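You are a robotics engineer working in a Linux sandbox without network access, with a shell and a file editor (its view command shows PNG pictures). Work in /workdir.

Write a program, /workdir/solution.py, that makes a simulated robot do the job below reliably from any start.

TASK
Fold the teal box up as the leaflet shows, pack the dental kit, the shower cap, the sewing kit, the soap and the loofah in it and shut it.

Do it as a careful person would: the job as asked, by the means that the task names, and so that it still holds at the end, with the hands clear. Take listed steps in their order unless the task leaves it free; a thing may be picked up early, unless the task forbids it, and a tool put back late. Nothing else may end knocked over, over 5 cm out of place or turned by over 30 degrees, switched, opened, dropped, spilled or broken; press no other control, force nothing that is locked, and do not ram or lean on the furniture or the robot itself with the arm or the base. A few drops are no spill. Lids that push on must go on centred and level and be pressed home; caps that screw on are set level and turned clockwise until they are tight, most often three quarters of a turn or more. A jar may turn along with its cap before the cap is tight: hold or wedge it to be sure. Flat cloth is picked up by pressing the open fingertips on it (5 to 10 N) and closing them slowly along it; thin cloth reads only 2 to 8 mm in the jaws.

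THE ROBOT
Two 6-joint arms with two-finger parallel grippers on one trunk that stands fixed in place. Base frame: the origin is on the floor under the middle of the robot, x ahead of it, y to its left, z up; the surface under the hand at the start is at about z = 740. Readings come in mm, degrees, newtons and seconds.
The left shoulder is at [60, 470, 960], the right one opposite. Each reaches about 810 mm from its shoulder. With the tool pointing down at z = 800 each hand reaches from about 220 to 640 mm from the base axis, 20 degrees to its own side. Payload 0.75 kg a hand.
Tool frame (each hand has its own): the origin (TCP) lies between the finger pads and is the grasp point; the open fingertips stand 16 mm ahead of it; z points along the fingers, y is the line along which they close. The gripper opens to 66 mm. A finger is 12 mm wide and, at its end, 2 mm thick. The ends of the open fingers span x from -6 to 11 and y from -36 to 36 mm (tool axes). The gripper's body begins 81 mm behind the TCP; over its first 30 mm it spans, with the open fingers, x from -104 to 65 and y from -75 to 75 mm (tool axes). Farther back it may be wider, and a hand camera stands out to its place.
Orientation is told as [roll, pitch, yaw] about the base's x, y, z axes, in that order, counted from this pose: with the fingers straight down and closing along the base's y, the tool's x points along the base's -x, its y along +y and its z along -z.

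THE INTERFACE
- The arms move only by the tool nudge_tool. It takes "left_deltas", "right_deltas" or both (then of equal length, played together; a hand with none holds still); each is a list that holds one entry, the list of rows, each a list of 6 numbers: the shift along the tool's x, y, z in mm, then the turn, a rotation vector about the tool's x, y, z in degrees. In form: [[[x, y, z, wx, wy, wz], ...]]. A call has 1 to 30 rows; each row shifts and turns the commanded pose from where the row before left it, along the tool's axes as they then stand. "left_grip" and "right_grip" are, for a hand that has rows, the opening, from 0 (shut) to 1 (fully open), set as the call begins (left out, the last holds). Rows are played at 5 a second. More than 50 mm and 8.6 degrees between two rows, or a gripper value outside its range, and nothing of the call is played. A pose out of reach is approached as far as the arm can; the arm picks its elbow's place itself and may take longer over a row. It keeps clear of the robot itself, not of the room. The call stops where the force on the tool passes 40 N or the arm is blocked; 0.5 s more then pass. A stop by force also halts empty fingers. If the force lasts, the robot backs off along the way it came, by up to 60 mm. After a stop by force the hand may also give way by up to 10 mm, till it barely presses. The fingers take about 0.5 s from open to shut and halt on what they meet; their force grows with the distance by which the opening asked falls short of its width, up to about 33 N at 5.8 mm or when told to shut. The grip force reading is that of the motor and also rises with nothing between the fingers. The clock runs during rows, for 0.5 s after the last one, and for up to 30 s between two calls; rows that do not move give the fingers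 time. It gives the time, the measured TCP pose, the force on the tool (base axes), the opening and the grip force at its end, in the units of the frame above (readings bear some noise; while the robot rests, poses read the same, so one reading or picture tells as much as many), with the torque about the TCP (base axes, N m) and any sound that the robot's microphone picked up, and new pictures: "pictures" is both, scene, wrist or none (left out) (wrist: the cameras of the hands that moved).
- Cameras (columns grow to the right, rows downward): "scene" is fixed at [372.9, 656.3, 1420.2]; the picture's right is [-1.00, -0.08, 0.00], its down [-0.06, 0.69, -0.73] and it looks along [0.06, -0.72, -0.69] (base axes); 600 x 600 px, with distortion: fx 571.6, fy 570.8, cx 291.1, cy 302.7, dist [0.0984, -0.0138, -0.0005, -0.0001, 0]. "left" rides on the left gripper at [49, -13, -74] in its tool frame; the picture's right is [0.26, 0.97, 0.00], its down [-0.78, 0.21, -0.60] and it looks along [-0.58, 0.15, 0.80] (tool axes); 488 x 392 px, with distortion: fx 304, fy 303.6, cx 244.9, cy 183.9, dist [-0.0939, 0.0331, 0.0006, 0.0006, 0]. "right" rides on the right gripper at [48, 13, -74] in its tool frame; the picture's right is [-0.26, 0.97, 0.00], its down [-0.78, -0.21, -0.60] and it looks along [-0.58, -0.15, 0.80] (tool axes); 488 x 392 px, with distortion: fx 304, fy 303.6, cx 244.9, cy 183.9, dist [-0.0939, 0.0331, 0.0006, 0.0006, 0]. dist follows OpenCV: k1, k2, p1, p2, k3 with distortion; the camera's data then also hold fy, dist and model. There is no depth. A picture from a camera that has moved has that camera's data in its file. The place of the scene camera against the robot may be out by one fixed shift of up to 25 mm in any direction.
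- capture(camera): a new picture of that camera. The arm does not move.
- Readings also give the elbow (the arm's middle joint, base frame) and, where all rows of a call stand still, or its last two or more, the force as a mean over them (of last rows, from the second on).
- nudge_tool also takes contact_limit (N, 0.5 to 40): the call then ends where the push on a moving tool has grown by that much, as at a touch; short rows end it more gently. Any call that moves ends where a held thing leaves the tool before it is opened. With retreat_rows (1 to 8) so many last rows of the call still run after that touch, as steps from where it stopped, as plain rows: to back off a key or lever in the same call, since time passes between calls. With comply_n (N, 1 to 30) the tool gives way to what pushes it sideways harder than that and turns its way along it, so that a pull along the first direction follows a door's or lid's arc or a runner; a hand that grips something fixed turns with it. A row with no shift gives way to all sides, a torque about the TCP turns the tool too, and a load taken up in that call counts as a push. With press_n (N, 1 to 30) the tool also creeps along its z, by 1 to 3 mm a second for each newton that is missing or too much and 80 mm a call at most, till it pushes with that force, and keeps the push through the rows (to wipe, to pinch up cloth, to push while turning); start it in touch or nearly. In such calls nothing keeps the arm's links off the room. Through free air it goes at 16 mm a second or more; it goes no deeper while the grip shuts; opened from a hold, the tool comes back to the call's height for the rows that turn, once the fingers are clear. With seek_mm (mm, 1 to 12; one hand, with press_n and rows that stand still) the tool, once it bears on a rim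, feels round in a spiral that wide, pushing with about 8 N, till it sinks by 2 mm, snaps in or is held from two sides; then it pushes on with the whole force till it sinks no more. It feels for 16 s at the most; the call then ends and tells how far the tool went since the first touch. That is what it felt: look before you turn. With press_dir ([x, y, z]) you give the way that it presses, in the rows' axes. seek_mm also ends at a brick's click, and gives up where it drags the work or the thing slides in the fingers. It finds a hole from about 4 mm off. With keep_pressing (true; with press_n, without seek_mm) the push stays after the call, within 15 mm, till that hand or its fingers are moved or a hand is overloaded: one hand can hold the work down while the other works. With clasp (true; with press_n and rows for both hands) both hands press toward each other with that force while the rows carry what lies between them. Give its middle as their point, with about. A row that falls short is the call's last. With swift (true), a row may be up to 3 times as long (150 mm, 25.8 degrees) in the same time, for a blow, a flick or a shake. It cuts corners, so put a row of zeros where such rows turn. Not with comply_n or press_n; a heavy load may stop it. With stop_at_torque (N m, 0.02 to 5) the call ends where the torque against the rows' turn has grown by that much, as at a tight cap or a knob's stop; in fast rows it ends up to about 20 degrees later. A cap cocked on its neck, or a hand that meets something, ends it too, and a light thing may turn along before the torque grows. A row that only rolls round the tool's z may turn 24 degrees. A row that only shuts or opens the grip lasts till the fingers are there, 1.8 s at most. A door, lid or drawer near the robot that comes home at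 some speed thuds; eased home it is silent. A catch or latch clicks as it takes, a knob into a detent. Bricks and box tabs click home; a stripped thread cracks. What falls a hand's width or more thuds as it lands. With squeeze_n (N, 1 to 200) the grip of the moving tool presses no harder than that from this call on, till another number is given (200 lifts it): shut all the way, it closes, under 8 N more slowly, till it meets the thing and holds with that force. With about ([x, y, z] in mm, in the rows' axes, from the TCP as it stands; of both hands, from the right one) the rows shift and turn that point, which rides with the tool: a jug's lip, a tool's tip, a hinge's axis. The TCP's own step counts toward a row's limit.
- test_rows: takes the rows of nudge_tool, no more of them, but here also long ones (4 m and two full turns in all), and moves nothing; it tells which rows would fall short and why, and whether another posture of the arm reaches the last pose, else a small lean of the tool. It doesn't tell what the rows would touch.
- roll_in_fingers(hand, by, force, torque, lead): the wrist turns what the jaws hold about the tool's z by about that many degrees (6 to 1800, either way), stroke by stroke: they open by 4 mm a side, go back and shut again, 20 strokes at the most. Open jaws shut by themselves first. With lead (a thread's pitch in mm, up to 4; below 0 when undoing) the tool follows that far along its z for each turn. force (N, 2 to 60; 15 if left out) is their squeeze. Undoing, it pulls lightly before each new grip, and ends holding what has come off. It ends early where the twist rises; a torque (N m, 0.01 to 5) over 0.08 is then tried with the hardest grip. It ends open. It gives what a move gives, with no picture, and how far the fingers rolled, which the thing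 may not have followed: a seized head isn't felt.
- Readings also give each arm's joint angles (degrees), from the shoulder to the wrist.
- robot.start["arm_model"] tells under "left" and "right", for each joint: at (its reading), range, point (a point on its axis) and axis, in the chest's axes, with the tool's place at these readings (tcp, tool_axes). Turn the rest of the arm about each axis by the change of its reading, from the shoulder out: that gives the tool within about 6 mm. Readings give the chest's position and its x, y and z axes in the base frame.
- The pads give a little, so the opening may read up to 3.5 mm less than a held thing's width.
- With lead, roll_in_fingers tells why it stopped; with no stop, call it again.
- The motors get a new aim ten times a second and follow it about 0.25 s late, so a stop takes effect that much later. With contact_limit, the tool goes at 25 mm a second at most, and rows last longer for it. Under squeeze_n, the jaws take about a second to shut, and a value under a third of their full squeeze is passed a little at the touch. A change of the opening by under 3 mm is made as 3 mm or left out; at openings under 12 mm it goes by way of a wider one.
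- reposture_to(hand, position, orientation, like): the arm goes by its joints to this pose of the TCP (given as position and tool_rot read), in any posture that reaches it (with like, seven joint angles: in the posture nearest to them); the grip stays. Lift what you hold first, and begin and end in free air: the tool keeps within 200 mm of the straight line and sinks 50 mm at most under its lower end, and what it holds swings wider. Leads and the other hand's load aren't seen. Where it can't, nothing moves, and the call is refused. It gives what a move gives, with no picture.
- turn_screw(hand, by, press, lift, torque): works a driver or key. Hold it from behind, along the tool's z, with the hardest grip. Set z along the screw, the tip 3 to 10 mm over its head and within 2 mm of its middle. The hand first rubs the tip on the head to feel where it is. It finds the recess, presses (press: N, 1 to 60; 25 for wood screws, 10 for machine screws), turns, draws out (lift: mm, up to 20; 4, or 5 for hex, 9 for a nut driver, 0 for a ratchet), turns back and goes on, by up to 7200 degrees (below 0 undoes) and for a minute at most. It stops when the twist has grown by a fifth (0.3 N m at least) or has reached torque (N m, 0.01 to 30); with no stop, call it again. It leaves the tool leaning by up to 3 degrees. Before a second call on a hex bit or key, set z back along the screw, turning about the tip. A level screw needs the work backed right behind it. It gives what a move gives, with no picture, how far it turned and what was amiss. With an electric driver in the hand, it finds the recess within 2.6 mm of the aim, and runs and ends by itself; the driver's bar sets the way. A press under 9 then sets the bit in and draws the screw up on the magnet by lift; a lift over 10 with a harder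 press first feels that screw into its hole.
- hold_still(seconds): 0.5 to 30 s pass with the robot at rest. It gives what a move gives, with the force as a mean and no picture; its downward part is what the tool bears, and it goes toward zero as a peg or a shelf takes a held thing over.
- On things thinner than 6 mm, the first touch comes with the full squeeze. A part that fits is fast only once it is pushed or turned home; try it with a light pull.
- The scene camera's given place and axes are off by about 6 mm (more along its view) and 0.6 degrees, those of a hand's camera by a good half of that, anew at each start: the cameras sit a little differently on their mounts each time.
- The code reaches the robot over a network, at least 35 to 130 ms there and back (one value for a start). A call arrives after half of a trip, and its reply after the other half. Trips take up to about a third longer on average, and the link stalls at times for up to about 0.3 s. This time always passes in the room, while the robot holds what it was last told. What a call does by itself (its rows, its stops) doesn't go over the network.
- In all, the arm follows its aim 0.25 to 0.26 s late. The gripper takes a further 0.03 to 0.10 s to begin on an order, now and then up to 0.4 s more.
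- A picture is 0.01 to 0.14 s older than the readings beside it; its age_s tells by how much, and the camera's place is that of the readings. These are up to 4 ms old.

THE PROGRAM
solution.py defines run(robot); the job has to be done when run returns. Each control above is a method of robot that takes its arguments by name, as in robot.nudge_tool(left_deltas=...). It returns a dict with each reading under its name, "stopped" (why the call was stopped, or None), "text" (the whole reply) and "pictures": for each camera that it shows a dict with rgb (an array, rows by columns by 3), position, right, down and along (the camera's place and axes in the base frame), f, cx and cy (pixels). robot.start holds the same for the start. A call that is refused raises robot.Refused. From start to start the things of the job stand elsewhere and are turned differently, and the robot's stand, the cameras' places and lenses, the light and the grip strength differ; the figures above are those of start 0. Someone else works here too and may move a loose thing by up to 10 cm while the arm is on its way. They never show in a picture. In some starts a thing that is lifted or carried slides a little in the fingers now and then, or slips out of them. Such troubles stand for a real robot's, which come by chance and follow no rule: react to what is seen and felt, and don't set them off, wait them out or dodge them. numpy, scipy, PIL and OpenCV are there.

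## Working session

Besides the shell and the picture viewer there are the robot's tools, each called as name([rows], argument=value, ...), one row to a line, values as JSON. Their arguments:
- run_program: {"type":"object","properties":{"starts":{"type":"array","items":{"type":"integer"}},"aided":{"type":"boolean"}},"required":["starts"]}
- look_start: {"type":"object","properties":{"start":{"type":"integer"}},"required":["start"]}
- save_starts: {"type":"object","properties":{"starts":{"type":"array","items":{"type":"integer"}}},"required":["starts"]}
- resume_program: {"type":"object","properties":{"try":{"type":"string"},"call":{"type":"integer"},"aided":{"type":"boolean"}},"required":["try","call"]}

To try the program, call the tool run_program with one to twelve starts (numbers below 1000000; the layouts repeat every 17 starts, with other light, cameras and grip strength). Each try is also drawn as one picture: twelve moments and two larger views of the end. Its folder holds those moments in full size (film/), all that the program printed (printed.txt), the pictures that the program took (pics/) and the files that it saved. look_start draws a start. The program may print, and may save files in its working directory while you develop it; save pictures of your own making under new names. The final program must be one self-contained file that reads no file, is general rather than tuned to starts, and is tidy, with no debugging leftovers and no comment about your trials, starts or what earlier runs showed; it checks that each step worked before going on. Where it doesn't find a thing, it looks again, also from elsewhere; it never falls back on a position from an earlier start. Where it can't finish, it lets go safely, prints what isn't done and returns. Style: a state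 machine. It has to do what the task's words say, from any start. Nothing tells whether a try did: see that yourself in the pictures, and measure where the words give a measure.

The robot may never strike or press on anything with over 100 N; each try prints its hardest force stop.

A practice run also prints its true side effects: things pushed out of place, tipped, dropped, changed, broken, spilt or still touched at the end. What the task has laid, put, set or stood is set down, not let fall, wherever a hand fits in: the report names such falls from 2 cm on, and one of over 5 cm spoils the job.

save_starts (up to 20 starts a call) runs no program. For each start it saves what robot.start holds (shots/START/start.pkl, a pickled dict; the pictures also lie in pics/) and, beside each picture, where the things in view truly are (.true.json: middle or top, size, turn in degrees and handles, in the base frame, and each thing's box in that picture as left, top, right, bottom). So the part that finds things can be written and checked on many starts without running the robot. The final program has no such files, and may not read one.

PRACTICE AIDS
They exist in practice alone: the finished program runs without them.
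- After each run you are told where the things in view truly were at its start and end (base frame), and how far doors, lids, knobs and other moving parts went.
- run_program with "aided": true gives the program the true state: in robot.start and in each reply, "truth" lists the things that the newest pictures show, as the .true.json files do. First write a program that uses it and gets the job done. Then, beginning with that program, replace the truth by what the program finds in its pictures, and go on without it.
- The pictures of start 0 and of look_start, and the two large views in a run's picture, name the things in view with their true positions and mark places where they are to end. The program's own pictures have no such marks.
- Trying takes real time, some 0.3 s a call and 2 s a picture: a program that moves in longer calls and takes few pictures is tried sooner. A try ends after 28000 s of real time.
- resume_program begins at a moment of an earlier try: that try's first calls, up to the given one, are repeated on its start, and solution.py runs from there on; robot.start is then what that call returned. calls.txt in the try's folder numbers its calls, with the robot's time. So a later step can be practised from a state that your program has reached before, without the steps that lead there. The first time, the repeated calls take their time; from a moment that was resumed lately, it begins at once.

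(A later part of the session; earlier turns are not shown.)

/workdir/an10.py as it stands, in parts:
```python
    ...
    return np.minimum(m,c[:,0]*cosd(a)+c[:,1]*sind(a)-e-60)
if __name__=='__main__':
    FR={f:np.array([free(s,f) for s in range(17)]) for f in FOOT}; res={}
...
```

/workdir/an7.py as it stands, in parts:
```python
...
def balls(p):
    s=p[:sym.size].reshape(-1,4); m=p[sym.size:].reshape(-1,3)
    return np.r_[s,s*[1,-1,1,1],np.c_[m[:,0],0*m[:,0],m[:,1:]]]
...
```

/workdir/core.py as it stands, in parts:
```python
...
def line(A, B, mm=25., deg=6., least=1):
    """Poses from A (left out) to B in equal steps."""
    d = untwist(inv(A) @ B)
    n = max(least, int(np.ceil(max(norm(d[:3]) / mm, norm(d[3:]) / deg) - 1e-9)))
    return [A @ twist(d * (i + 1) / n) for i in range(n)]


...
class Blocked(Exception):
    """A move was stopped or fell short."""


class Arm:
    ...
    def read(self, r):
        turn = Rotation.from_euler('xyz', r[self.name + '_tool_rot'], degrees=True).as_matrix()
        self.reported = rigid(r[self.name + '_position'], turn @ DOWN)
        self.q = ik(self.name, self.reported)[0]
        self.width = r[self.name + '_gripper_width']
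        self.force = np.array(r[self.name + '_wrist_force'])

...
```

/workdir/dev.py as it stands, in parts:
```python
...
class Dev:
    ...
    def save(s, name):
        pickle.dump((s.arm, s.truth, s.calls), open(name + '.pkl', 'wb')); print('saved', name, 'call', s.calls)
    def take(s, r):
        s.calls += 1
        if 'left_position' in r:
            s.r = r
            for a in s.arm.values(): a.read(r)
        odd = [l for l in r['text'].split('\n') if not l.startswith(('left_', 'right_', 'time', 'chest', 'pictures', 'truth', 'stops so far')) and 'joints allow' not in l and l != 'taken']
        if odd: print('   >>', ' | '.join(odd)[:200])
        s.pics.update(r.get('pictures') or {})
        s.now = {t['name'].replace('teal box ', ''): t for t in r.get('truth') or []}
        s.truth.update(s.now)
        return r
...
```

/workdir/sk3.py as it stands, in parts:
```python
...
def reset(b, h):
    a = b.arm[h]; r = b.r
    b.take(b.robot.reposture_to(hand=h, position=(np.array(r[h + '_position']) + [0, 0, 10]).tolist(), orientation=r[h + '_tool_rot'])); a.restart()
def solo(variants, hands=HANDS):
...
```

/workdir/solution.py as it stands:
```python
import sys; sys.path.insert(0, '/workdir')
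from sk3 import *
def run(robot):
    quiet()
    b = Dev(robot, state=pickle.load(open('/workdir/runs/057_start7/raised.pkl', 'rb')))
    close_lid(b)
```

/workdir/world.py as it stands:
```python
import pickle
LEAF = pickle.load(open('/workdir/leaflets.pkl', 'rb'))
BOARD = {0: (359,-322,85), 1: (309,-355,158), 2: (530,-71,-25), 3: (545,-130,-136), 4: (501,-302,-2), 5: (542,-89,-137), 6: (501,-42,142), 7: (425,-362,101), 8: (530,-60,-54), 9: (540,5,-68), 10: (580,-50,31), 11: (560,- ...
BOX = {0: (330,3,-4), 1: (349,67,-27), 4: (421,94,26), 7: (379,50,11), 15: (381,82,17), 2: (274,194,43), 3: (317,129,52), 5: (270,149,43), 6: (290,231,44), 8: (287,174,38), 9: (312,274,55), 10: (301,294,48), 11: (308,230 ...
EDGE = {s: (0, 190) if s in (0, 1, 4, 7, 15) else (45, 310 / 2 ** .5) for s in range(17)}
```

```bash
mkdir -p /workdir/src && cd /workdir
cat > build.sh <<'EOF'
#!/bin/bash
cd /workdir; python3 - <<'PY'
import glob
open('prog.py','w').write('\n\n'.join(open(f).read() for f in sorted(glob.glob('src/p*.py'))))
PY
python3 -c "import prog"
EOF
chmod +x build.sh
cat > src/p1_geometry.py <<'EOF'
"""Folds the teal mailer box, packs the five sundries into it and shuts it.

Lengths are in mm, angles in degrees, forces in N. Poses are 4x4 matrices.
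"""
import itertools
from collections import namedtuple

import cv2
import numpy as np
from scipy.ndimage import map_coordinates
from scipy.spatial.transform import Rotation

TABLE = 740.0
HANDS = ('left', 'right')
OTHER = {'left': 'right', 'right': 'left'}


class Failed(Exception):
    """A step did not work out."""


class Blocked(Failed):
    """A move was stopped or fell short."""


# ------------------------------------------------------------------ geometry

inv = np.linalg.inv


def sind(a):
    return np.sin(np.radians(a))


def cosd(a):
    return np.cos(np.radians(a))


def atand(y, x):
    return np.degrees(np.arctan2(y, x))


def wrap(a):
    return (a + 180) % 360 - 180


def norm(v):
    return np.sqrt(np.einsum('...i,...i', v, v))


def grid(*axes):
    return np.stack(np.meshgrid(*axes, indexing='ij'), -1).reshape(-1, len(axes)).astype(float)


def rot(axis, deg):
    """A turn, or an array of them, about 'x', 'y' or 'z'."""
    i, j = {'x': (1, 2), 'y': (2, 0), 'z': (0, 1)}[axis]
    M = np.zeros(np.shape(deg) + (4, 4)) + np.eye(4)
    M[..., i, i] = M[..., j, j] = cosd(deg)
    M[..., j, i] = sind(deg)
    M[..., i, j] = -M[..., j, i]
    return M


def shift(x=0., y=0., z=0.):
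    """A shift, or an array of them."""
    M = np.zeros(np.broadcast(x, y, z).shape + (4, 4)) + np.eye(4)
    M[..., 0, 3], M[..., 1, 3], M[..., 2, 3] = x, y, z
    return M


def rigid(position, axes):
    M = shift(*position)
    M[:3, :3] = axes
    return M


def twist(v):
    """The pose made of a shift and a rotation vector."""
    return rigid(v[:3], Rotation.from_rotvec(v[3:6], degrees=True).as_matrix())


def untwist(M):
    return np.r_[M[:3, 3], Rotation.from_matrix(M[:3, :3]).as_rotvec(degrees=True)]


def apply(M, points):
    """Points taken through a pose, or through each of an array of poses."""
    return np.asarray(points, float) @ np.swapaxes(M[..., :3, :3], -1, -2) + (M[..., None, :3, 3] if M.ndim > 2 else M[:3, 3])


def line(A, B, mm=25., deg=6., least=1):
    """Poses from A (left out) to B in equal steps."""
    d = untwist(inv(A) @ B)
    n = max(least, int(np.ceil(max(norm(d[:3]) / mm, norm(d[3:]) / deg) - 1e-9)))
    return [A @ twist(d * (i + 1) / n) for i in range(n)]


def gap(balls, blocks):
    """The least distance between balls (centres, radii) and blocks (pose, half sizes)."""
    centres, radii = balls
    least = np.full(centres.shape[:-2], 99.)
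    for pose, half in blocks:
        d = abs((centres - pose[:3, 3]) @ pose[:3, :3]) - half
        deepest = np.maximum(np.maximum(d[..., 0], d[..., 1]), d[..., 2])
        least = np.minimum(least, (np.where(deepest < 0, deepest, norm(np.maximum(d, 0))) - radii).min(-1))
    return least


# ------------------------------------------------------------------ the arms

SHOULDER = {'left': np.array([60., 470, 960]), 'right': np.array([60., -470, 960])}
UPPER_ARM, FOREARM, HAND, ELBOW_SET = 305.9, 300.0, 199.7, 11.3
TIP, OPEN = 16.0, 66.0
DOWN = np.diag([-1., 1., -1., 1.])
DECK = (shift(-328, 0, 336), np.array([500., 1000, 500]))
TABLE_TOP = (shift(z=TABLE - 500), np.array([2000., 2000, 500]))


def mirrored(balls, middle):
    return np.r_[balls, np.multiply(balls, [1, -1, 1, 1]), middle].astype(float)


# Balls (x, y, z, radius in the tool frame) over the hull that the robot keeps clear of itself.
HULL = mirrored([[0, 35, 3, 11], [15, 55, -13, 0], [24, 56, -45, 5], [-25, 55, -39, 3], [27, 69, -77, 0], [-17, 69, -74, 5],
                 [-3, 73, -91, 8], [0, 28, -90, 8], [0, 42, -35, 12], [54, 21, -84, 6]],
                [[-96, 0, -115, 21], [-60, 0, -125, 14], [-25, 0, -141, 11], [0, 0, -125, 20], [2, 0, -166, 34], [1, 0, -206, 30]])


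def hand_balls(opening):
    """Balls over the hand itself at this opening."""
    w = opening / 2
    return mirrored([[0, w + 2, 7, 7], [0, w + 4, -12, 11], [0, w + 8, -35, 17], [0, w + 12, -58, 23], [0, 60, -90, 17],
                     [0, 28, -92, 18], [46, 13, -88, 19]],
                    [[-86, 0, -120, 28], [-45, 0, -125, 22], [0, 0, -125, 38], [0, 0, -165, 36], [0, 0, -205, 42]])


def placed(balls, M):
    return apply(M, balls[:, :3]), balls[:, 3]


def solve(hand, M):
    """Joint angles, elbow and wrist for tool poses."""
    wrist = M[..., :3, 3] - HAND * M[..., :3, 2]
    w = wrist - SHOULDER[hand]
    head = np.arctan2(w[..., 1], w[..., 0])
    bend = np.arccos(np.clip((norm(w) ** 2 - UPPER_ARM ** 2 - FOREARM ** 2) / (2 * UPPER_ARM * FOREARM), -1, 1))
    up = np.arctan2(norm(w[..., :2]), w[..., 2]) - np.arctan2(FOREARM * np.sin(bend), UPPER_ARM + FOREARM * np.cos(bend))
    c, s = np.cos(head)[..., None], np.sin(head)[..., None]
    elbow = SHOULDER[hand] + UPPER_ARM * np.concatenate([np.sin(up)[..., None] * c, np.sin(up)[..., None] * s, np.cos(up)[..., None]], -1)
    out, Y = c * M[..., 0, :3] + s * M[..., 1, :3], c * M[..., 1, :3] - s * M[..., 0, :3]
    c, s = np.cos(up + bend)[..., None], np.sin(up + bend)[..., None]
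    X, Z = c * out - s * M[..., 2, :3], s * out + c * M[..., 2, :3]
    q = np.stack([head, up, bend, np.arctan2(Y[..., 2], X[..., 2]), np.arccos(np.clip(Z[..., 2], -1, 1)), np.arctan2(Z[..., 1], -Z[..., 0])], -1)
    return np.degrees(q) + [0, -ELBOW_SET, ELBOW_SET, 0, 0, 0], elbow, wrist


def ik(hand, M):
    return solve(hand, M)[0]


def links(hand, q):
    """The frames of waist, elbow, forearm, wrist and tool at these joint angles."""
    q = np.moveaxis(np.asarray(q, float), -1, 0)
    waist = shift(*SHOULDER[hand]) @ rot('z', q[0])
    elbow = waist @ rot('y', q[1] + ELBOW_SET) @ shift(z=UPPER_ARM)
    fore = elbow @ rot('y', q[2] - ELBOW_SET) @ shift(z=FOREARM) @ rot('z', q[3])
    wrist = fore @ rot('y', q[4])
    return waist, elbow, fore, wrist, wrist @ rot('z', q[5]) @ shift(z=HAND)


def fk(hand, q):
    return links(hand, q)[-1]


def arm_balls(hand, M, balls=HULL):
    """Balls over hand, forearm and upper arm."""
    _, elbow, wrist = solve(hand, M)
    t = np.arange(1, 7)[:, None] / 6
    fore = wrist[..., None, :] + t * (elbow - wrist)[..., None, :]
    upper = elbow[..., None, :] + t[:4] * (SHOULDER[hand] - elbow)[..., None, :]
    return np.concatenate([apply(M, balls[:, :3]), fore, upper], -2), np.r_[balls[:, 3], [33] * 5, 48, [38] * 4]


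def reach(hand, M):
    """The room (about mm) left to the ends of the joints and to the robot's deck."""
    q, _, wrist = solve(hand, M)
    span = norm(wrist - SHOULDER[hand])
    joints = np.minimum.reduce([596 - span, span - 170, 3 * (66 - q[..., 1]), 3 * (150 - abs(q[..., 3])),
                                3 * (121 - q[..., 4]), 3 * (q[..., 4] - 12), 3 * (167 - abs(q[..., 5]))])
    return np.minimum(joints + 10, gap(placed(HULL, M), [DECK]))


def apart(first, second):
    """The room between two sets of balls, less what the robot keeps between its arms."""
    (A, a), (B, b) = first, second
    return (norm(A[..., :, None, :] - B[..., None, :, :]) - a[:, None] - b).min((-1, -2)) - 10
EOF
cat > src/p2_shapes.py <<'EOF'
# ------------------------------------------------------------------ the things

class Shape:
    """Convex slabs on hinges. Each part: (parent, hinge point and heading, outline when all lie flat).

    A state holds x, y, z, yaw, the tilt about the first hinge, and one angle for each hinged part.
    """

    def __init__(self, paint, thick, parts):
        self.paint, self.thick, self.names = paint, thick, list(parts)
        self.parents = [self.names.index(p) if p else None for p, _, _ in parts.values()]
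        self.hinges = np.array([shift(x, y, thick / 2) @ rot('z', a) for _, (x, y, a), _ in parts.values()])
        self.unhinge = inv(self.hinges)
        self.outlines = [cv2.convexHull(np.float32(o))[:, 0].astype(float) for _, _, o in parts.values()]
        self.sides = np.zeros((len(parts), max(map(len, self.outlines)), 3))
        rim = []
        for k, outline in enumerate(self.outlines):
            for i, (a, b) in enumerate(zip(outline, np.roll(outline, -1, 0))):
                length = norm(b - a)
                out = np.array([b[1] - a[1], a[0] - b[0]]) / length
                self.sides[k, i] = *out, -out @ a
                n = int((length - 4) / min(8, np.ptp(outline, axis=0).max() / 12))
                rim += [[k, *(a + (b - a) * t), z, *out, 0] for t in (np.arange(n) + 1) / (n + 1) for z in (0, thick)]
        rim = np.array(rim)
        self.part, self.rim, self.outward = rim[:, 0].astype(int), rim[:, 1:4], rim[:, 4:]

    def index(self, name):
        """Where a state holds this value or the angle of this part."""
        return (['x', 'y', 'z', 'yaw', 'tilt'] + self.names[1:]).index(name)

    def state(self, base=None, **values):
        s = np.r_[0, 0, TABLE, np.zeros(len(self.names) + 1)] if base is None else base.copy()
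        for name, value in values.items():
            s[self.index(name)] = value
        return s

    def frames(self, state):
        """For each part, the pose that takes it from the flat pattern to its place."""
        F = self.hinges @ rot('y', -state[4:]) @ self.unhinge
        F[0] = stand(state) @ F[0]
        for k, parent in enumerate(self.parents[1:], 1):
            F[k] = F[parent] @ F[k]
        return F

    def crease(self, state, name):
        """The frame of a part's crease: on the parent's lower face, x across it and out, z up."""
        k = self.names.index(name)
        return self.frames(state)[self.parents[k]] @ self.hinges[k] @ shift(z=-self.thick / 2)

    def blocks(self, state, skip=()):
        return [(F @ shift(*(o.min(0) + o.max(0)) / 2, self.thick / 2), np.r_[np.ptp(o, axis=0), self.thick] / 2)
                for F, o, name in zip(self.frames(state), self.outlines, self.names) if name not in skip]

    def rim_points(self, frames):
        return np.einsum('nij,nj->ni', frames[self.part, :3, :3], self.rim) + frames[self.part, :3, 3]

    def covers(self, frames, eye, rays):
        """Which of the rays from the eye meet the shape."""
        start = np.einsum('kji,kj->ki', frames[:, :3, :3], eye - frames[:, :3, 3])[:, None]
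        way = rays @ frames[:, :3, :3]
        far = (self.thick / 2 - start[..., 2:]) / (way[..., 2:] + 1e-12)
        hit = start + far * way
        hit[..., 2] = 1
        return (((hit @ np.swapaxes(self.sides, 1, 2)).max(-1) <= 0) & (far[..., 0] > 0)).any(0)

    def silhouette(self, frames, eye):
        """The rim points that the eye sees against the background: their numbers, and the way out across the line of sight."""
        R, points = frames[self.part, :3, :3], self.rim_points(frames)
        side, face = np.einsum('nij,nj->ni', R, self.outward), R[..., 2] * np.sign(self.rim[:, 2:] - 1e-3)
        sight = points - eye
        n = np.flatnonzero(((sight * side).sum(1) > 0) != ((sight * face).sum(1) > 0))
        out = np.cross(np.cross(side[n], face[n]), sight[n])
        out *= (np.sign((out * (side + face)[n]).sum(1)) / (norm(out) + 1e-9))[:, None]
        free = ~self.covers(frames, eye, sight[n] + 4 * out)
        return n[free], out[free]


def stand(state):
    """The frame of a thing's footprint."""
    return shift(*state[:3]) @ rot('z', state[3])


def span(x, y0, y1, x1=None):
    """An outline from y0 to y1 that reaches x to both sides (x1 at the far end)."""
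    return [(-x, y0), (x, y0), (x1 or x, y1), (-(x1 or x), y1)]


def cuboid(paint, length, width, height):
    return Shape(paint, height, {'body': (None, (0, 0, 0), span(length / 2, -width / 2, width / 2))})


def blank():
    """The box's pattern: x to the right, y toward the lid, the origin under the middle of the base."""
    parts = {'base': (None, (0, 86.5, -90), span(101.5, -86.5, 86.5)),
             'front': ('base', (0, -86.5, -90), span(101.5, -86.5, -137.6)),
             'top': ('front', (0, -137.6, -90), span(98.5, -137.6, -144.4)),
             'inner': ('top', (0, -144.4, -90), span(98.5, -144.4, -194.3, 96.5)),
             'back': ('base', (0, 86.5, 90), span(101.5, 86.5, 137.6)),
             'lid': ('back', (0, 137.6, 90), span(97.5, 137.6, 300.7)),
             'flap': ('lid', (0, 300.7, 90), span(92, 300.7, 344, 80))}
    for name, s in (('right', 1), ('left', -1)):
        parts[name] = ('base', (101.5 * s, 0, 90 - 90 * s), [(x * s, y) for x in (101.5, 153) for y in (-83, 83)])
        for end, e in (('front', -1), ('back', 1)):
            outline = ((104.5, 83), (151, 83), (151, 122), (141, 143), (104.5, 143))
            parts[f'{name}_{end}_ear'] = (name, (101.5 * s, 83 * e, 90 * e), [(x * s, y * e) for x, y in outline])
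        outline = ((97, 143), (105, 144), (118, 156), (131, 173), (140.3, 190), (140.3, 277), (97, 294.5))
        parts[f'{name}_wing'] = ('lid', (97 * s, 233, 90 - 90 * s), [(x * s, y) for x, y in outline])
    return Shape(Paint(183, 22, .22), 3., parts)


# A hue, how far it may be off, and the least saturation.
Paint = namedtuple('Paint', 'hue slack saturation')

BOX = blank()
BOARD = cuboid(None, 180, 240, 8)
ITEMS = {'dental kit': cuboid(Paint(219, 16, .3), 150, 28, 20),
         'shower cap': cuboid(Paint(346, 22, .2), 50, 46, 20),
         'sewing kit': cuboid(Paint(270, 25, .2), 56, 40, 17),
         'soap': cuboid(Paint(103, 30, .22), 54, 40, 19),
         'loofah': cuboid(Paint(30, 14, .55), 56, 38, 22)}

# The leaflet's face, with points on it that lie in its teal drawings and between them.
LEAFLET_FACE = shift(y=-96.5) @ rot('x', 60)
LEAFLET_INK = [(-101, 50), (-125, 50), (-80, 50), (101, 30), (101, 65), (-152, 140), (-52, 130), (52, 125), (152, 150),
               (-152, 222), (-52, 228), (52, 226), (152, 228)]
LEAFLET_PAPER = [(-185, 30), (-185, 70), (0, 30), (0, 70), (40, 45), (180, 30), (180, 70), (-100, 112), (0, 140), (100, 150),
                 (-100, 192), (0, 195), (100, 192), (100, 280), (170, 280)]


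def leaflet_blocks(pose, slack):
    return [(pose @ LEAFLET_FACE @ shift(y=150), np.array([210., 150, 0]) + slack),
            (pose @ shift(y=55, z=130), np.array([210., 42, 130]) + slack)]
EOF
cat > src/p3_vision.py <<'EOF'
# ------------------------------------------------------------------ seeing

class View:
    """A picture freed of its lens's distortion."""

    def __init__(self, camera, picture, arm=None):
        self.camera = camera
        self.K = np.array([[picture['f'], 0, picture['cx']], [0, picture.get('fy', picture['f']), picture['cy']], [0, 0, 1.]])
        rgb = cv2.undistort(np.ascontiguousarray(picture['rgb']), self.K, np.array(picture.get('dist', np.zeros(5)), float))
        self.rgb = cv2.GaussianBlur(rgb.astype(np.float32), (0, 0), .7)
        self.given = rigid(picture['position'], np.column_stack([picture[k] for k in ('right', 'down', 'along')]))
        if arm:
            self.q, self.mount = arm.q, inv(arm.reported) @ self.given
        self.maps = {}

    def pose(self, errors):
        """Where the camera truly is, given the errors of its mount (6) and of its arm's joints (6)."""
        if self.camera == 'scene':
            return self.given @ twist(errors)
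        return fk(self.camera, self.q + errors[6:]) @ self.mount @ twist(errors)

    def project(self, pose, points):
        p = (points - pose[:3, 3]) @ (pose[:3, :3] @ self.K.T)
        return p[..., :2] / np.maximum(p[..., 2:], 1e-3)

    def painted(self, paint):
        """How strongly each pixel shows the paint, and its verdict: 1 this paint, -1 another, 0 too dark to tell."""
        if paint not in self.maps:
            hue, saturation, value = cv2.split(cv2.cvtColor(self.rgb, cv2.COLOR_RGB2HSV))
            warm = self.rgb[..., 0] - self.rgb[..., 2]
            if paint is None:
                strength, mine = -value, (value < 110) & (warm > .22 * value + 2)
            else:
                strength = self.rgb @ np.float32(cosd(paint.hue - np.array([0, 120, 240])) * 2 / 3)
                mine = (abs(wrap(hue - paint.hue)) < paint.slack) & (saturation * value > paint.saturation * value + 4)
            other = (value > 110) | (warm > .2 * value + 2)
            self.maps[paint] = strength, np.where(mine, 1, -1. * other).astype(np.float32)
        return self.maps[paint]

    def edges(self, paint, pose, points, out, search):
        """The paint's borders near these silhouette points: which have one, where it is, and its normal."""
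        strength, verdict = self.painted(paint)
        at = self.project(pose, points)
        normal = self.project(pose, points + .1 * out) - at
        normal /= norm(normal)[:, None] + 1e-9
        steps = np.arange(-search - 3, search + 3.1, .5)
        n = np.flatnonzero(((at > 0) & (at < verdict.shape[::-1])).all(1))
        x, y = np.moveaxis(at[n, None] + steps[:, None] * normal[n, None], -1, 0)
        s, v = map_coordinates(strength, [y, x], order=1), map_coordinates(verdict, [y, x], order=0)
        fall = s[:, 4:-8] - s[:, 8:-4]
        good = (v[:, :-12] > 0) & (v[:, 12:] < 0) & (fall > 6)
        good[:, 1:-1] &= (fall[:, 1:-1] >= fall[:, :-2]) & (fall[:, 1:-1] >= fall[:, 2:])
        good[:, [0, -1]] = False
        k = np.where(good, fall / (1 + abs(steps[6:-6]) / search), 0).argmax(1)
        found = np.flatnonzero(k)
        n, k = n[found], k[found]
        a, b, c = (fall[found, k + i] for i in (-1, 0, 1))
        offset = steps[k + 6] + .25 * (a - c) / (a - 2 * b + c - 1e-6)
        return n, at[n] + offset[:, None] * normal[n], normal[n]


class Sight:
    """Finds things in views, and the errors of the cameras' places along with them."""
    MOUNT, JOINTS, STAND = [4, 4, 4, .4, .4, .4], [1.5, .5, .5, 2, 2, 2], [15, 15, 15, .7, .7, .7]
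    PRIOR = {'left': np.r_[MOUNT, JOINTS], 'right': np.r_[MOUNT, JOINTS], 'scene': np.array(STAND)}

    def __init__(self):
        self.errors = {camera: 0. * prior for camera, prior in self.PRIOR.items()}

    def pose(self, view):
        return view.pose(self.errors[view.camera])

    def match(self, paint, views, samples, state, radius, turn, step):
        """Tries places around a state; samples(eye) gives points that should show the paint and points that should not."""
        best = None
        for step in (step, step / 3):
            size = max(norm(np.concatenate(samples(state, self.pose(views[0])[:3, 3]))[:, :2] - state[:2]).mean(), step)
            turns = np.linspace(-turn, turn, 2 * int(np.ceil(np.radians(turn) * size / step)) + 1)
            shifts = np.c_[grid(*[np.arange(-(radius // step), radius // step + 1) * step] * 2, [0])]
            score = np.zeros((len(turns), len(shifts)), np.float32)
            for view in views:
                pose = self.pose(view)
                blur = .4 * step * view.K[0, 0] / max(norm(state[:3] - pose[:3, 3]), 250)
                verdict = cv2.GaussianBlur(view.painted(paint)[1], (0, 0), blur)
                P = pose[:3, :3] @ view.K.T
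                moved = np.float32((shifts + state[:3] - pose[:3, 3]) @ P)
                for sign, points in zip((1, -1), samples(state, pose[:3, 3])):
                    points = points[::1 + len(points) // 60] - state[:3]
                    for i, turned in enumerate(np.float32(apply(rot('z', turns), points) @ P)):
                        x, y, z = (moved[:, None, k] + turned[:, k] for k in range(3))
                        z = np.maximum(z, 1e-3)
                        score[i] += sign * cv2.remap(verdict, x / z, y / z, cv2.INTER_NEAREST).mean(1)
            i, j = np.unravel_index(score.argmax(), score.shape)
            state, best = state.copy(), score[i, j]
            state[:2] += shifts[j, :2]
            state[3] += turns[i]
            radius, turn = step, min(turn, np.degrees(step / size))
        return state, best

    def find(self, shape, views, state, radius, turn, step):
        """The rough place of a shape within this radius and turn of a state, and how well it matches."""
        def samples(s, eye):
            frames = shape.frames(s)
            n, out = shape.silhouette(frames, eye)
            points = shape.rim_points(frames)[n]
            return points - .8 * step * out, points + .8 * step * out
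        return self.match(shape.paint, views, samples, state, radius, turn, step)

    def find_leaflet(self, views, state, radius, turn):
        face = [apply(LEAFLET_FACE, np.c_[p, np.zeros(len(p))]) for p in (LEAFLET_INK, LEAFLET_PAPER)]
        return self.match(BOX.paint, views, lambda s, eye: [apply(stand(s), p) for p in face], state, radius, turn, 16)

    def fit(self, shape, views, state, sigma, searches, calibrate=False):
        """Fits a shape's silhouettes to the pictures; sigma tells how far each value of the state may be off.

        Gives the state, how uncertain each value remains, and the number of rim points that agree.
        """
        cameras = list(self.errors) if calibrate else []
        start = np.concatenate([state] + [0 * self.errors[c] for c in cameras])
        x = np.concatenate([state] + [self.errors[c] for c in cameras])
        sigma = np.concatenate([sigma] + [self.PRIOR[c] for c in cameras])
        cuts = np.cumsum([len(state)] + [len(self.errors[c]) for c in cameras])
        free = np.flatnonzero(sigma)

        def model(x):
            parts = np.split(x, cuts)
            errors = {**self.errors, **dict(zip(cameras, parts[1:]))}
            frames = shape.frames(parts[0])
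            return frames, shape.rim_points(frames), [view.pose(errors[view.camera]) for view in views], errors

        def misses(x):
            _, points, poses, _ = model(x)
            return np.concatenate([((view.project(pose, points[n]) - at) * normal).sum(1)
                                   for view, pose, (n, at, normal) in zip(views, poses, seen)])

        for search in searches:
            frames, points, poses, _ = model(x)
            seen = []
            for view, pose in zip(views, poses):
                n, out = shape.silhouette(frames, pose[:3, 3])
                found, at, normal = view.edges(shape.paint, pose, points[n], out, search)
                seen.append((n[found], at, normal))
            r = misses(x)
            J = np.column_stack([(misses(x + .01 * sigma[k] * (np.arange(len(x)) == k)) - r) / .01 for k in free])
            step, pull = np.zeros(len(free)), (x - start)[free] / sigma[free]
            for _ in range(6):
                weight = .3 / (1 + ((r + J @ step) / max(search / 4, .7)) ** 2) / max(search / 4, 1)
                H = J.T @ (weight[:, None] * J) + np.eye(len(free))
                step = -np.linalg.solve(H, J.T @ (weight * r) + pull)
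            x[free] += step * sigma[free]
        self.errors = model(x)[3]
        spread = np.zeros(len(x))
        spread[free] = np.sqrt(np.diag(inv(H))) * sigma[free]
        return x[:len(state)], spread[:len(state)], int((abs(r + J @ step) < 1.5).sum())

    def agreement(self, shape, views, states):
        """For each state, the pixels of the shape's paint that it covers, less those of other colours."""
        scores = np.zeros(len(states))
        for view in views:
            pose, verdict = self.pose(view), view.painted(shape.paint)[1][2::6, 2::6]
            y, x = np.nonzero(verdict)
            rays = np.c_[6 * x + 2, 6 * y + 2, np.ones(len(x))] @ (pose[:3, :3] @ inv(view.K)).T
            scores += [verdict[y, x] @ shape.covers(shape.frames(s), pose[:3, 3], rays) for s in states]
        return scores
EOF
./build.sh; cat > tv.py <<'EOF'
from prog import *
import pickle, time
from PIL import Image
np.set_printoptions(precision=1, suppress=True, linewidth=200)
class A:
    def __init__(s, h, r):
        s.reported = rigid(r[h + '_position'], Rotation.from_euler('xyz', r[h + '_tool_rot'], degrees=True).as_matrix()) @ DOWN; s.q = ik(h, s.reported)
def start_views(n):
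    r = pickle.load(open(f'/workdir/shots/{n}/start.pkl', 'rb'))
    return [View(c, p, None if c == 'scene' else A(c, r)) for c, p in r['pictures'].items()]
def draw(S, v, things, verdict=False):
    im = v.rgb.astype(np.uint8).copy(); pose = S.pose(v)
    if verdict is not False: w = v.painted(verdict)[1]; im[w > 0] = (0, 255, 0); im[w == 0] //= 3
    for shape, st in things:
        F = shape.frames(st); n, out = shape.silhouette(F, pose[:3, 3])
        for u in v.project(pose, shape.rim_points(F)[n]):
            if abs(u).max() < 1e4: cv2.circle(im, (int(u[0] * 8 + .5), int(u[1] * 8 + .5)), 7, (255, 0, 0), -1, cv2.LINE_AA, 3)
    return im
def tile(ims, cols=4, k=1., out='/workdir/v/a.png'):
    h, w = int(392 * k), int(488 * k); W = np.zeros((h * -(-len(ims) // cols), w * cols, 3), np.uint8)
    for i, im in enumerate(ims):
        s = min(h / im.shape[0], w / im.shape[1]); im = cv2.resize(im, None, fx=s, fy=s, interpolation=cv2.INTER_AREA)[:h, :w]
        W[i // cols * h:i // cols * h + im.shape[0], i % cols * w:i % cols * w + im.shape[1]] = im
    Image.fromarray(W).save(out)
if __name__ == '__main__':
    from world import BOX as BX, LEAF
    ims = []
    for n in range(17):
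        V = start_views(n); S = Sight(); t = time.time()
        l, sc = S.find_leaflet(V, np.array([650, 50, TABLE, -90.]), 560, 90); t1 = time.time()
        b, sb = S.find(BOX, V, BOX.state(x=380, y=50), 330, 180, 22)
        print(n, l[[0, 1, 3]] - LEAF[n], round(sc, 2), '%.1fs' % (t1 - t), b[[0, 1, 3]] - BX[n], round(sb, 2), '%.1fs' % (time.time() - t1))
        ims.append(draw(S, [v for v in V if v.camera == 'scene'][0], [(BOX, b)], BOX.paint))
    tile(ims, 6, .65)
EOF
python3 tv.py
```

```text
0 [15.   1.7 -8. ] 2.66 0.1s [13.3 -4.3  0.3] 2.19 0.1s
1 [-9.3  1.3 -0.2] 2.79 0.1s [1.7 5.  1.6] 2.13 0.1s
2 [-7.3  5.  -0.2] 2.26 0.1s [-4. 10.  2.] 1.65 0.1s
3 [-18.   -7.   -2.2] 2.2 0.1s [-3.   1.7  0.5] 1.89 0.1s
4 [-204.3 -164.    -8. ] 1.37 0.1s [ 3.  29.3  0.7] 2.03 0.1s
5 [-17.3 -15.3 -15.2] 1.41 0.1s [ 0.  11.  -3.6] 1.19 0.1s
6 [31.  -5.3  0.3] 2.08 0.1s [ 9.3  2.3 -0.9] 1.77 0.1s
7 [19.7  1.   0.7] 2.45 0.1s [ 8.3 -7.3  1.7] 2.78 0.1s
8 [ 7.  -3.7  3.7] 2.15 0.1s [12.3  8.   1.4] 1.98 0.1s
9 [21.   3.  -1.5] 1.81 0.1s [24.  25.3  5. ] 1.17 0.1s
10 [16.3  3.3 -4. ] 2.21 0.1s [13.  12.7  0.8] 1.87 0.1s
11 [-11.7 -10.3   2.2] 2.68 0.1s [ -1.3 -11.3  -0.9] 1.78 0.1s
12 [-7.7  7.3 -1.7] 2.03 0.1s [-4.   8.7 -1.2] 1.77 0.1s
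13 [-10.7  -7.    1. ] 2.13 0.1s [ 7.  -7.3 -1.6] 1.68 0.1s
14 [-2.7  5.7  8. ] 2.24 0.1s [-2.7 11.7 -1.5] 1.67 0.1s
15 [ -1.7 -24.3  -1. ] 2.1 0.1s [ -8.3 -10.    1.8] 2.41 0.1s
16 [  35.3 -389.    42. ] 1.53 0.1s [2.7 5.3 0.6] 1.79 0.1s
```

View /workdir/v/a.png

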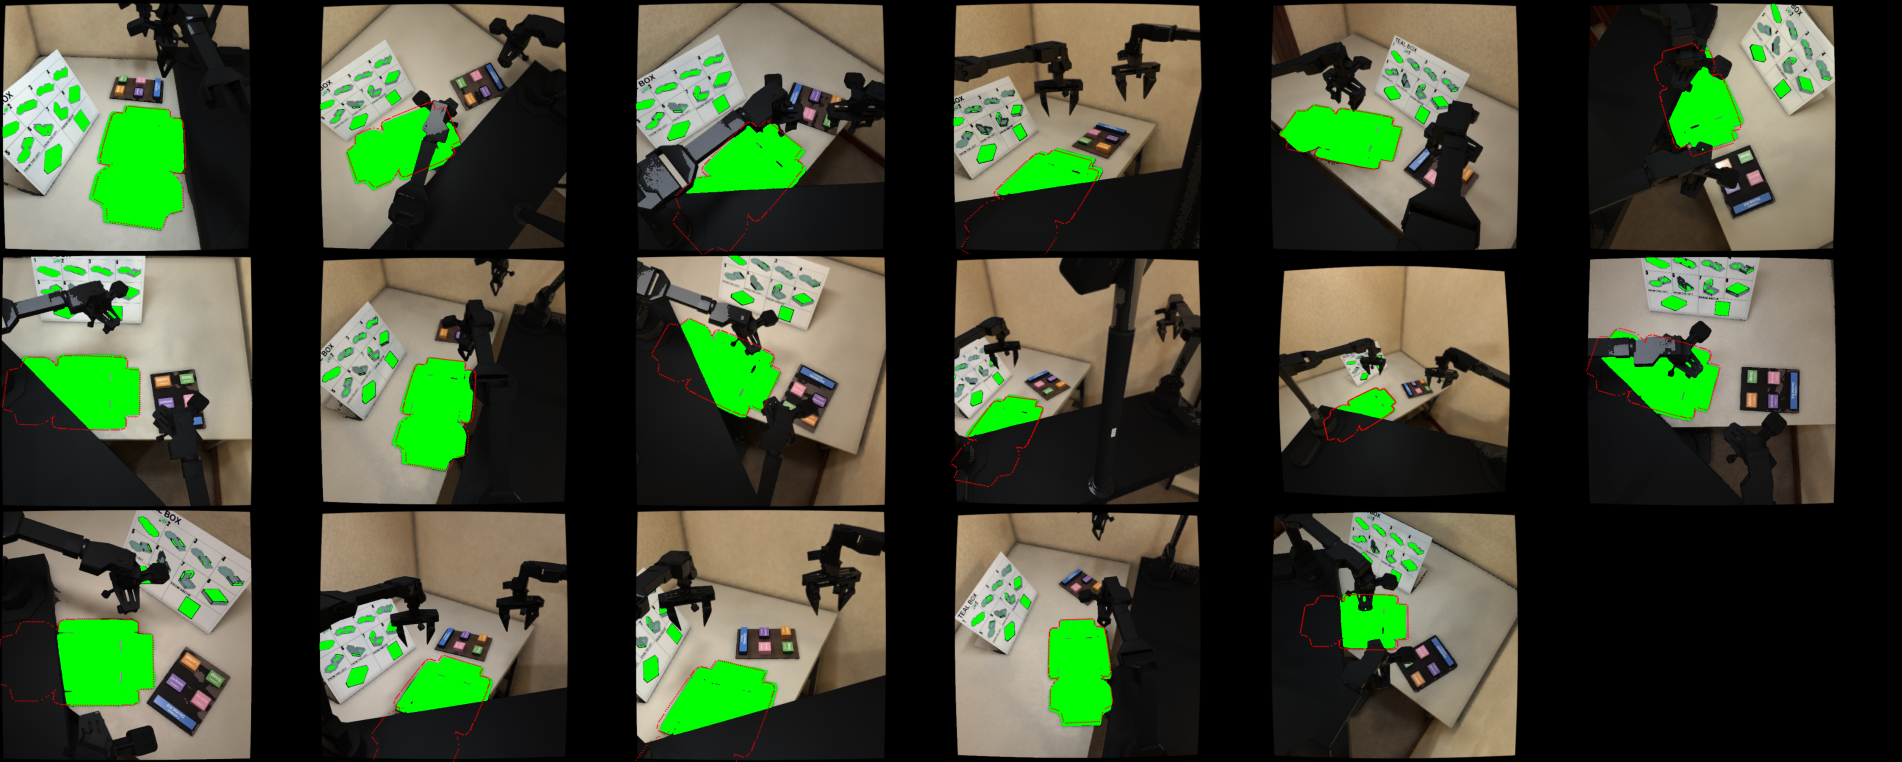

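```bash
cd /workdir && cat > t1.py <<'EOF'
from tv import *
from world import LEAF
L=pickle.load(open('layouts.pkl','rb'))
face = [apply(LEAFLET_FACE, np.c_[p, np.zeros(len(p))]) for p in (LEAFLET_INK, LEAFLET_PAPER)]
ims=[]
for n in (4,5,16,0,11,2,12,8):
    V=start_views(n); v=[v for v in V if v.camera=='scene'][0]; pose=v.given.copy(); pose[:3,3]=L[n][0]
    F=stand(np.r_[LEAF[n][:2],TABLE,LEAF[n][2]])@LEAFLET_FACE
    X,Y=np.meshgrid(np.arange(-244,244.),np.arange(345,-47,-1.)); uv=v.project(pose,apply(F,np.stack([X,Y,0*X],-1))).astype(np.float32)
    im=cv2.remap(v.rgb,uv[...,0],uv[...,1],cv2.INTER_LINEAR).astype(np.uint8)
    for P,c in ((LEAFLET_INK,(255,0,0)),(LEAFLET_PAPER,(0,0,255))):
        for x,y in P: cv2.circle(im,(x+244,345-y),2,c,-1)
    ims.append(im)
tile(ims,4,.9)
EOF
python3 t1.py
```

```text
(no output)
```

View /workdir/v/a.png

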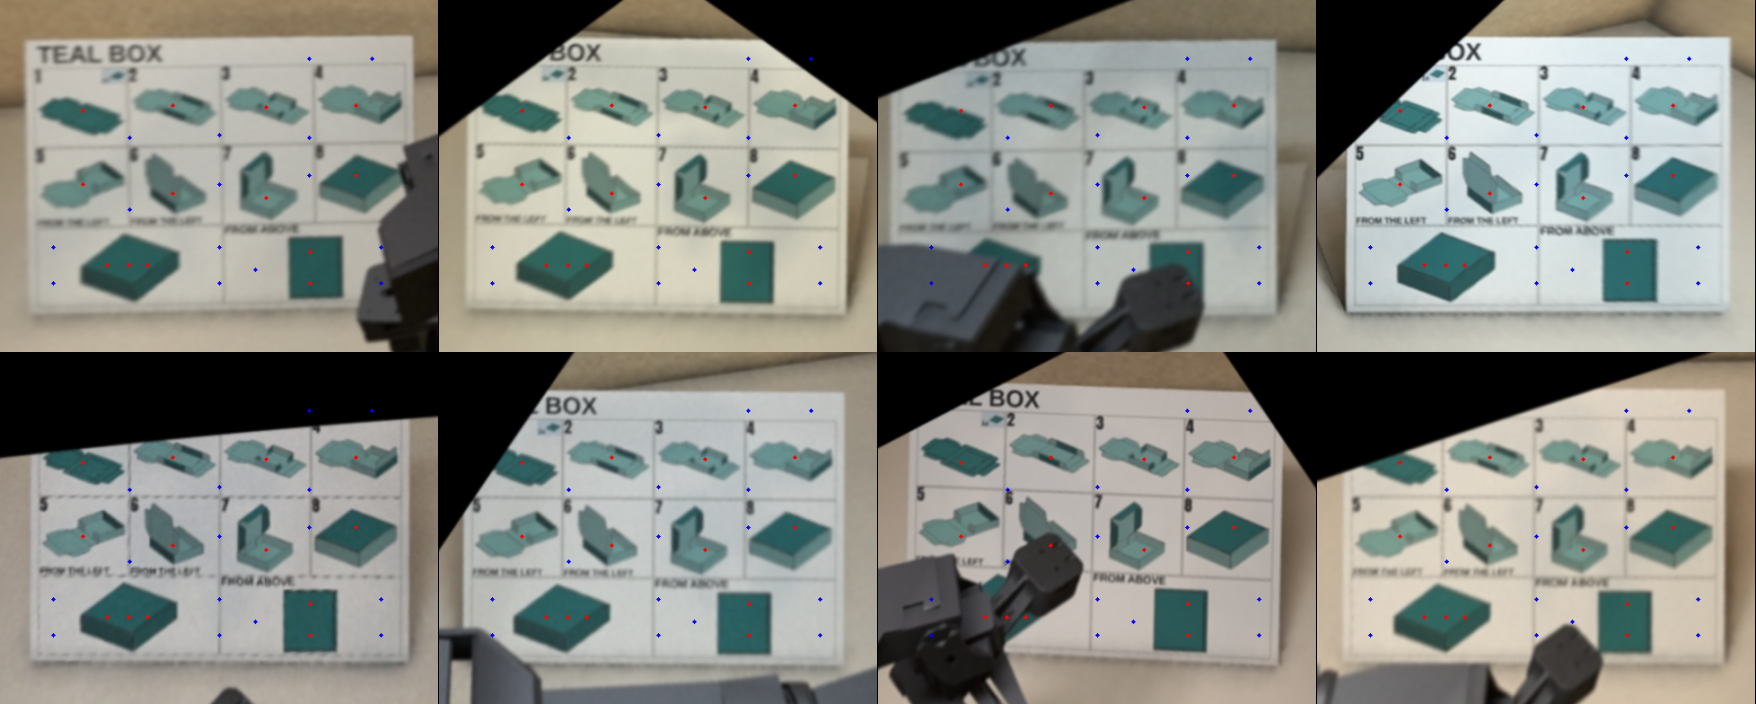

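```bash
cd /workdir && python3 - <<'EOF'
import re
s=open('src/p2_shapes.py').read()
a=s.index("LEAFLET_INK ="); b=s.index("def leaflet_blocks")
s=s[:a]+'''LEAFLET_PAINT = Paint(165, 42, .1)
LEAFLET_INK = [(x + d, y) for x, y in ((-101, 48), (101, 30), (101, 62), (-152, 142), (-54, 130), (52, 126), (152, 143),
                                       (-152, 218), (-52, 227), (52, 226), (152, 228)) for d in (-14, 14)]
LEAFLET_PAPER = [(x, y) for x in (-180, -25, 40, 170) for y in (25, 70)] + [(x, y) for x in (-100, 0, 100) for y in (115, 190, 280)]


'''+s[b:]
open('src/p2_shapes.py','w').write(s)
s=open('src/p3_vision.py').read()
s=s.replace("return self.match(BOX.paint, views, lambda s, eye: [apply(stand(s), p) for p in face], state, radius, turn, 16)","return self.match(LEAFLET_PAINT, views, lambda s, eye: [apply(stand(s), p) for p in face], state, radius, turn, 9)")
open('src/p3_vision.py','w').write(s)
EOF
./build.sh; python3 tv.py
```

```text
0 [ 19.  -11.   -2.4] 2.75 0.4s [13.3 -4.3  0.3] 2.19 0.1s
1 [-5.  13.   2.1] 3.24 0.5s [1.7 5.  1.6] 2.13 0.1s
2 [-8.  13.   1.3] 2.5 0.4s [-4. 10.  2.] 1.65 0.1s
3 [ 4.  -5.  -1.5] 2.41 0.4s [-3.   1.7  0.5] 1.89 0.1s
4 [-2.  -2.   2.3] 2.08 0.5s [ 3.  29.3  0.7] 2.03 0.1s
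5 [13.  22.  -1.1] 2.15 0.4s [ 0.  11.  -3.6] 1.19 0.1s
6 [25.  -5.  -2.5] 2.52 0.5s [ 9.3  2.3 -0.9] 1.77 0.1s
7 [19.   7.  -0.4] 2.75 0.4s [ 8.3 -7.3  1.7] 2.78 0.1s
8 [16.  -8.  -0.2] 2.87 0.4s [12.3  8.   1.4] 1.98 0.1s
9 [19.  22.  -1.9] 2.39 0.4s [24.  25.3  5. ] 1.17 0.1s
10 [22.   4.  -5.6] 2.54 0.4s [13.  12.7  0.8] 1.87 0.1s
11 [-14.   -5.   -0.1] 3.04 0.5s [ -1.3 -11.3  -0.9] 1.78 0.1s
12 [ 4.   4.  -2.9] 3.1 0.4s [-4.   8.7 -1.2] 1.77 0.1s
13 [  4.  -14.    1.8] 2.76 0.5s [ 7.  -7.3 -1.6] 1.68 0.1s
14 [13.  10.   5.2] 2.42 0.5s [-2.7 11.7 -1.5] 1.67 0.1s
15 [ -2.  -20.    0.6] 2.41 0.4s [ -8.3 -10.    1.8] 2.41 0.1s
16 [-23.   16.   -0.6] 1.8 0.4s [2.7 5.3 0.6] 1.79 0.1s
```

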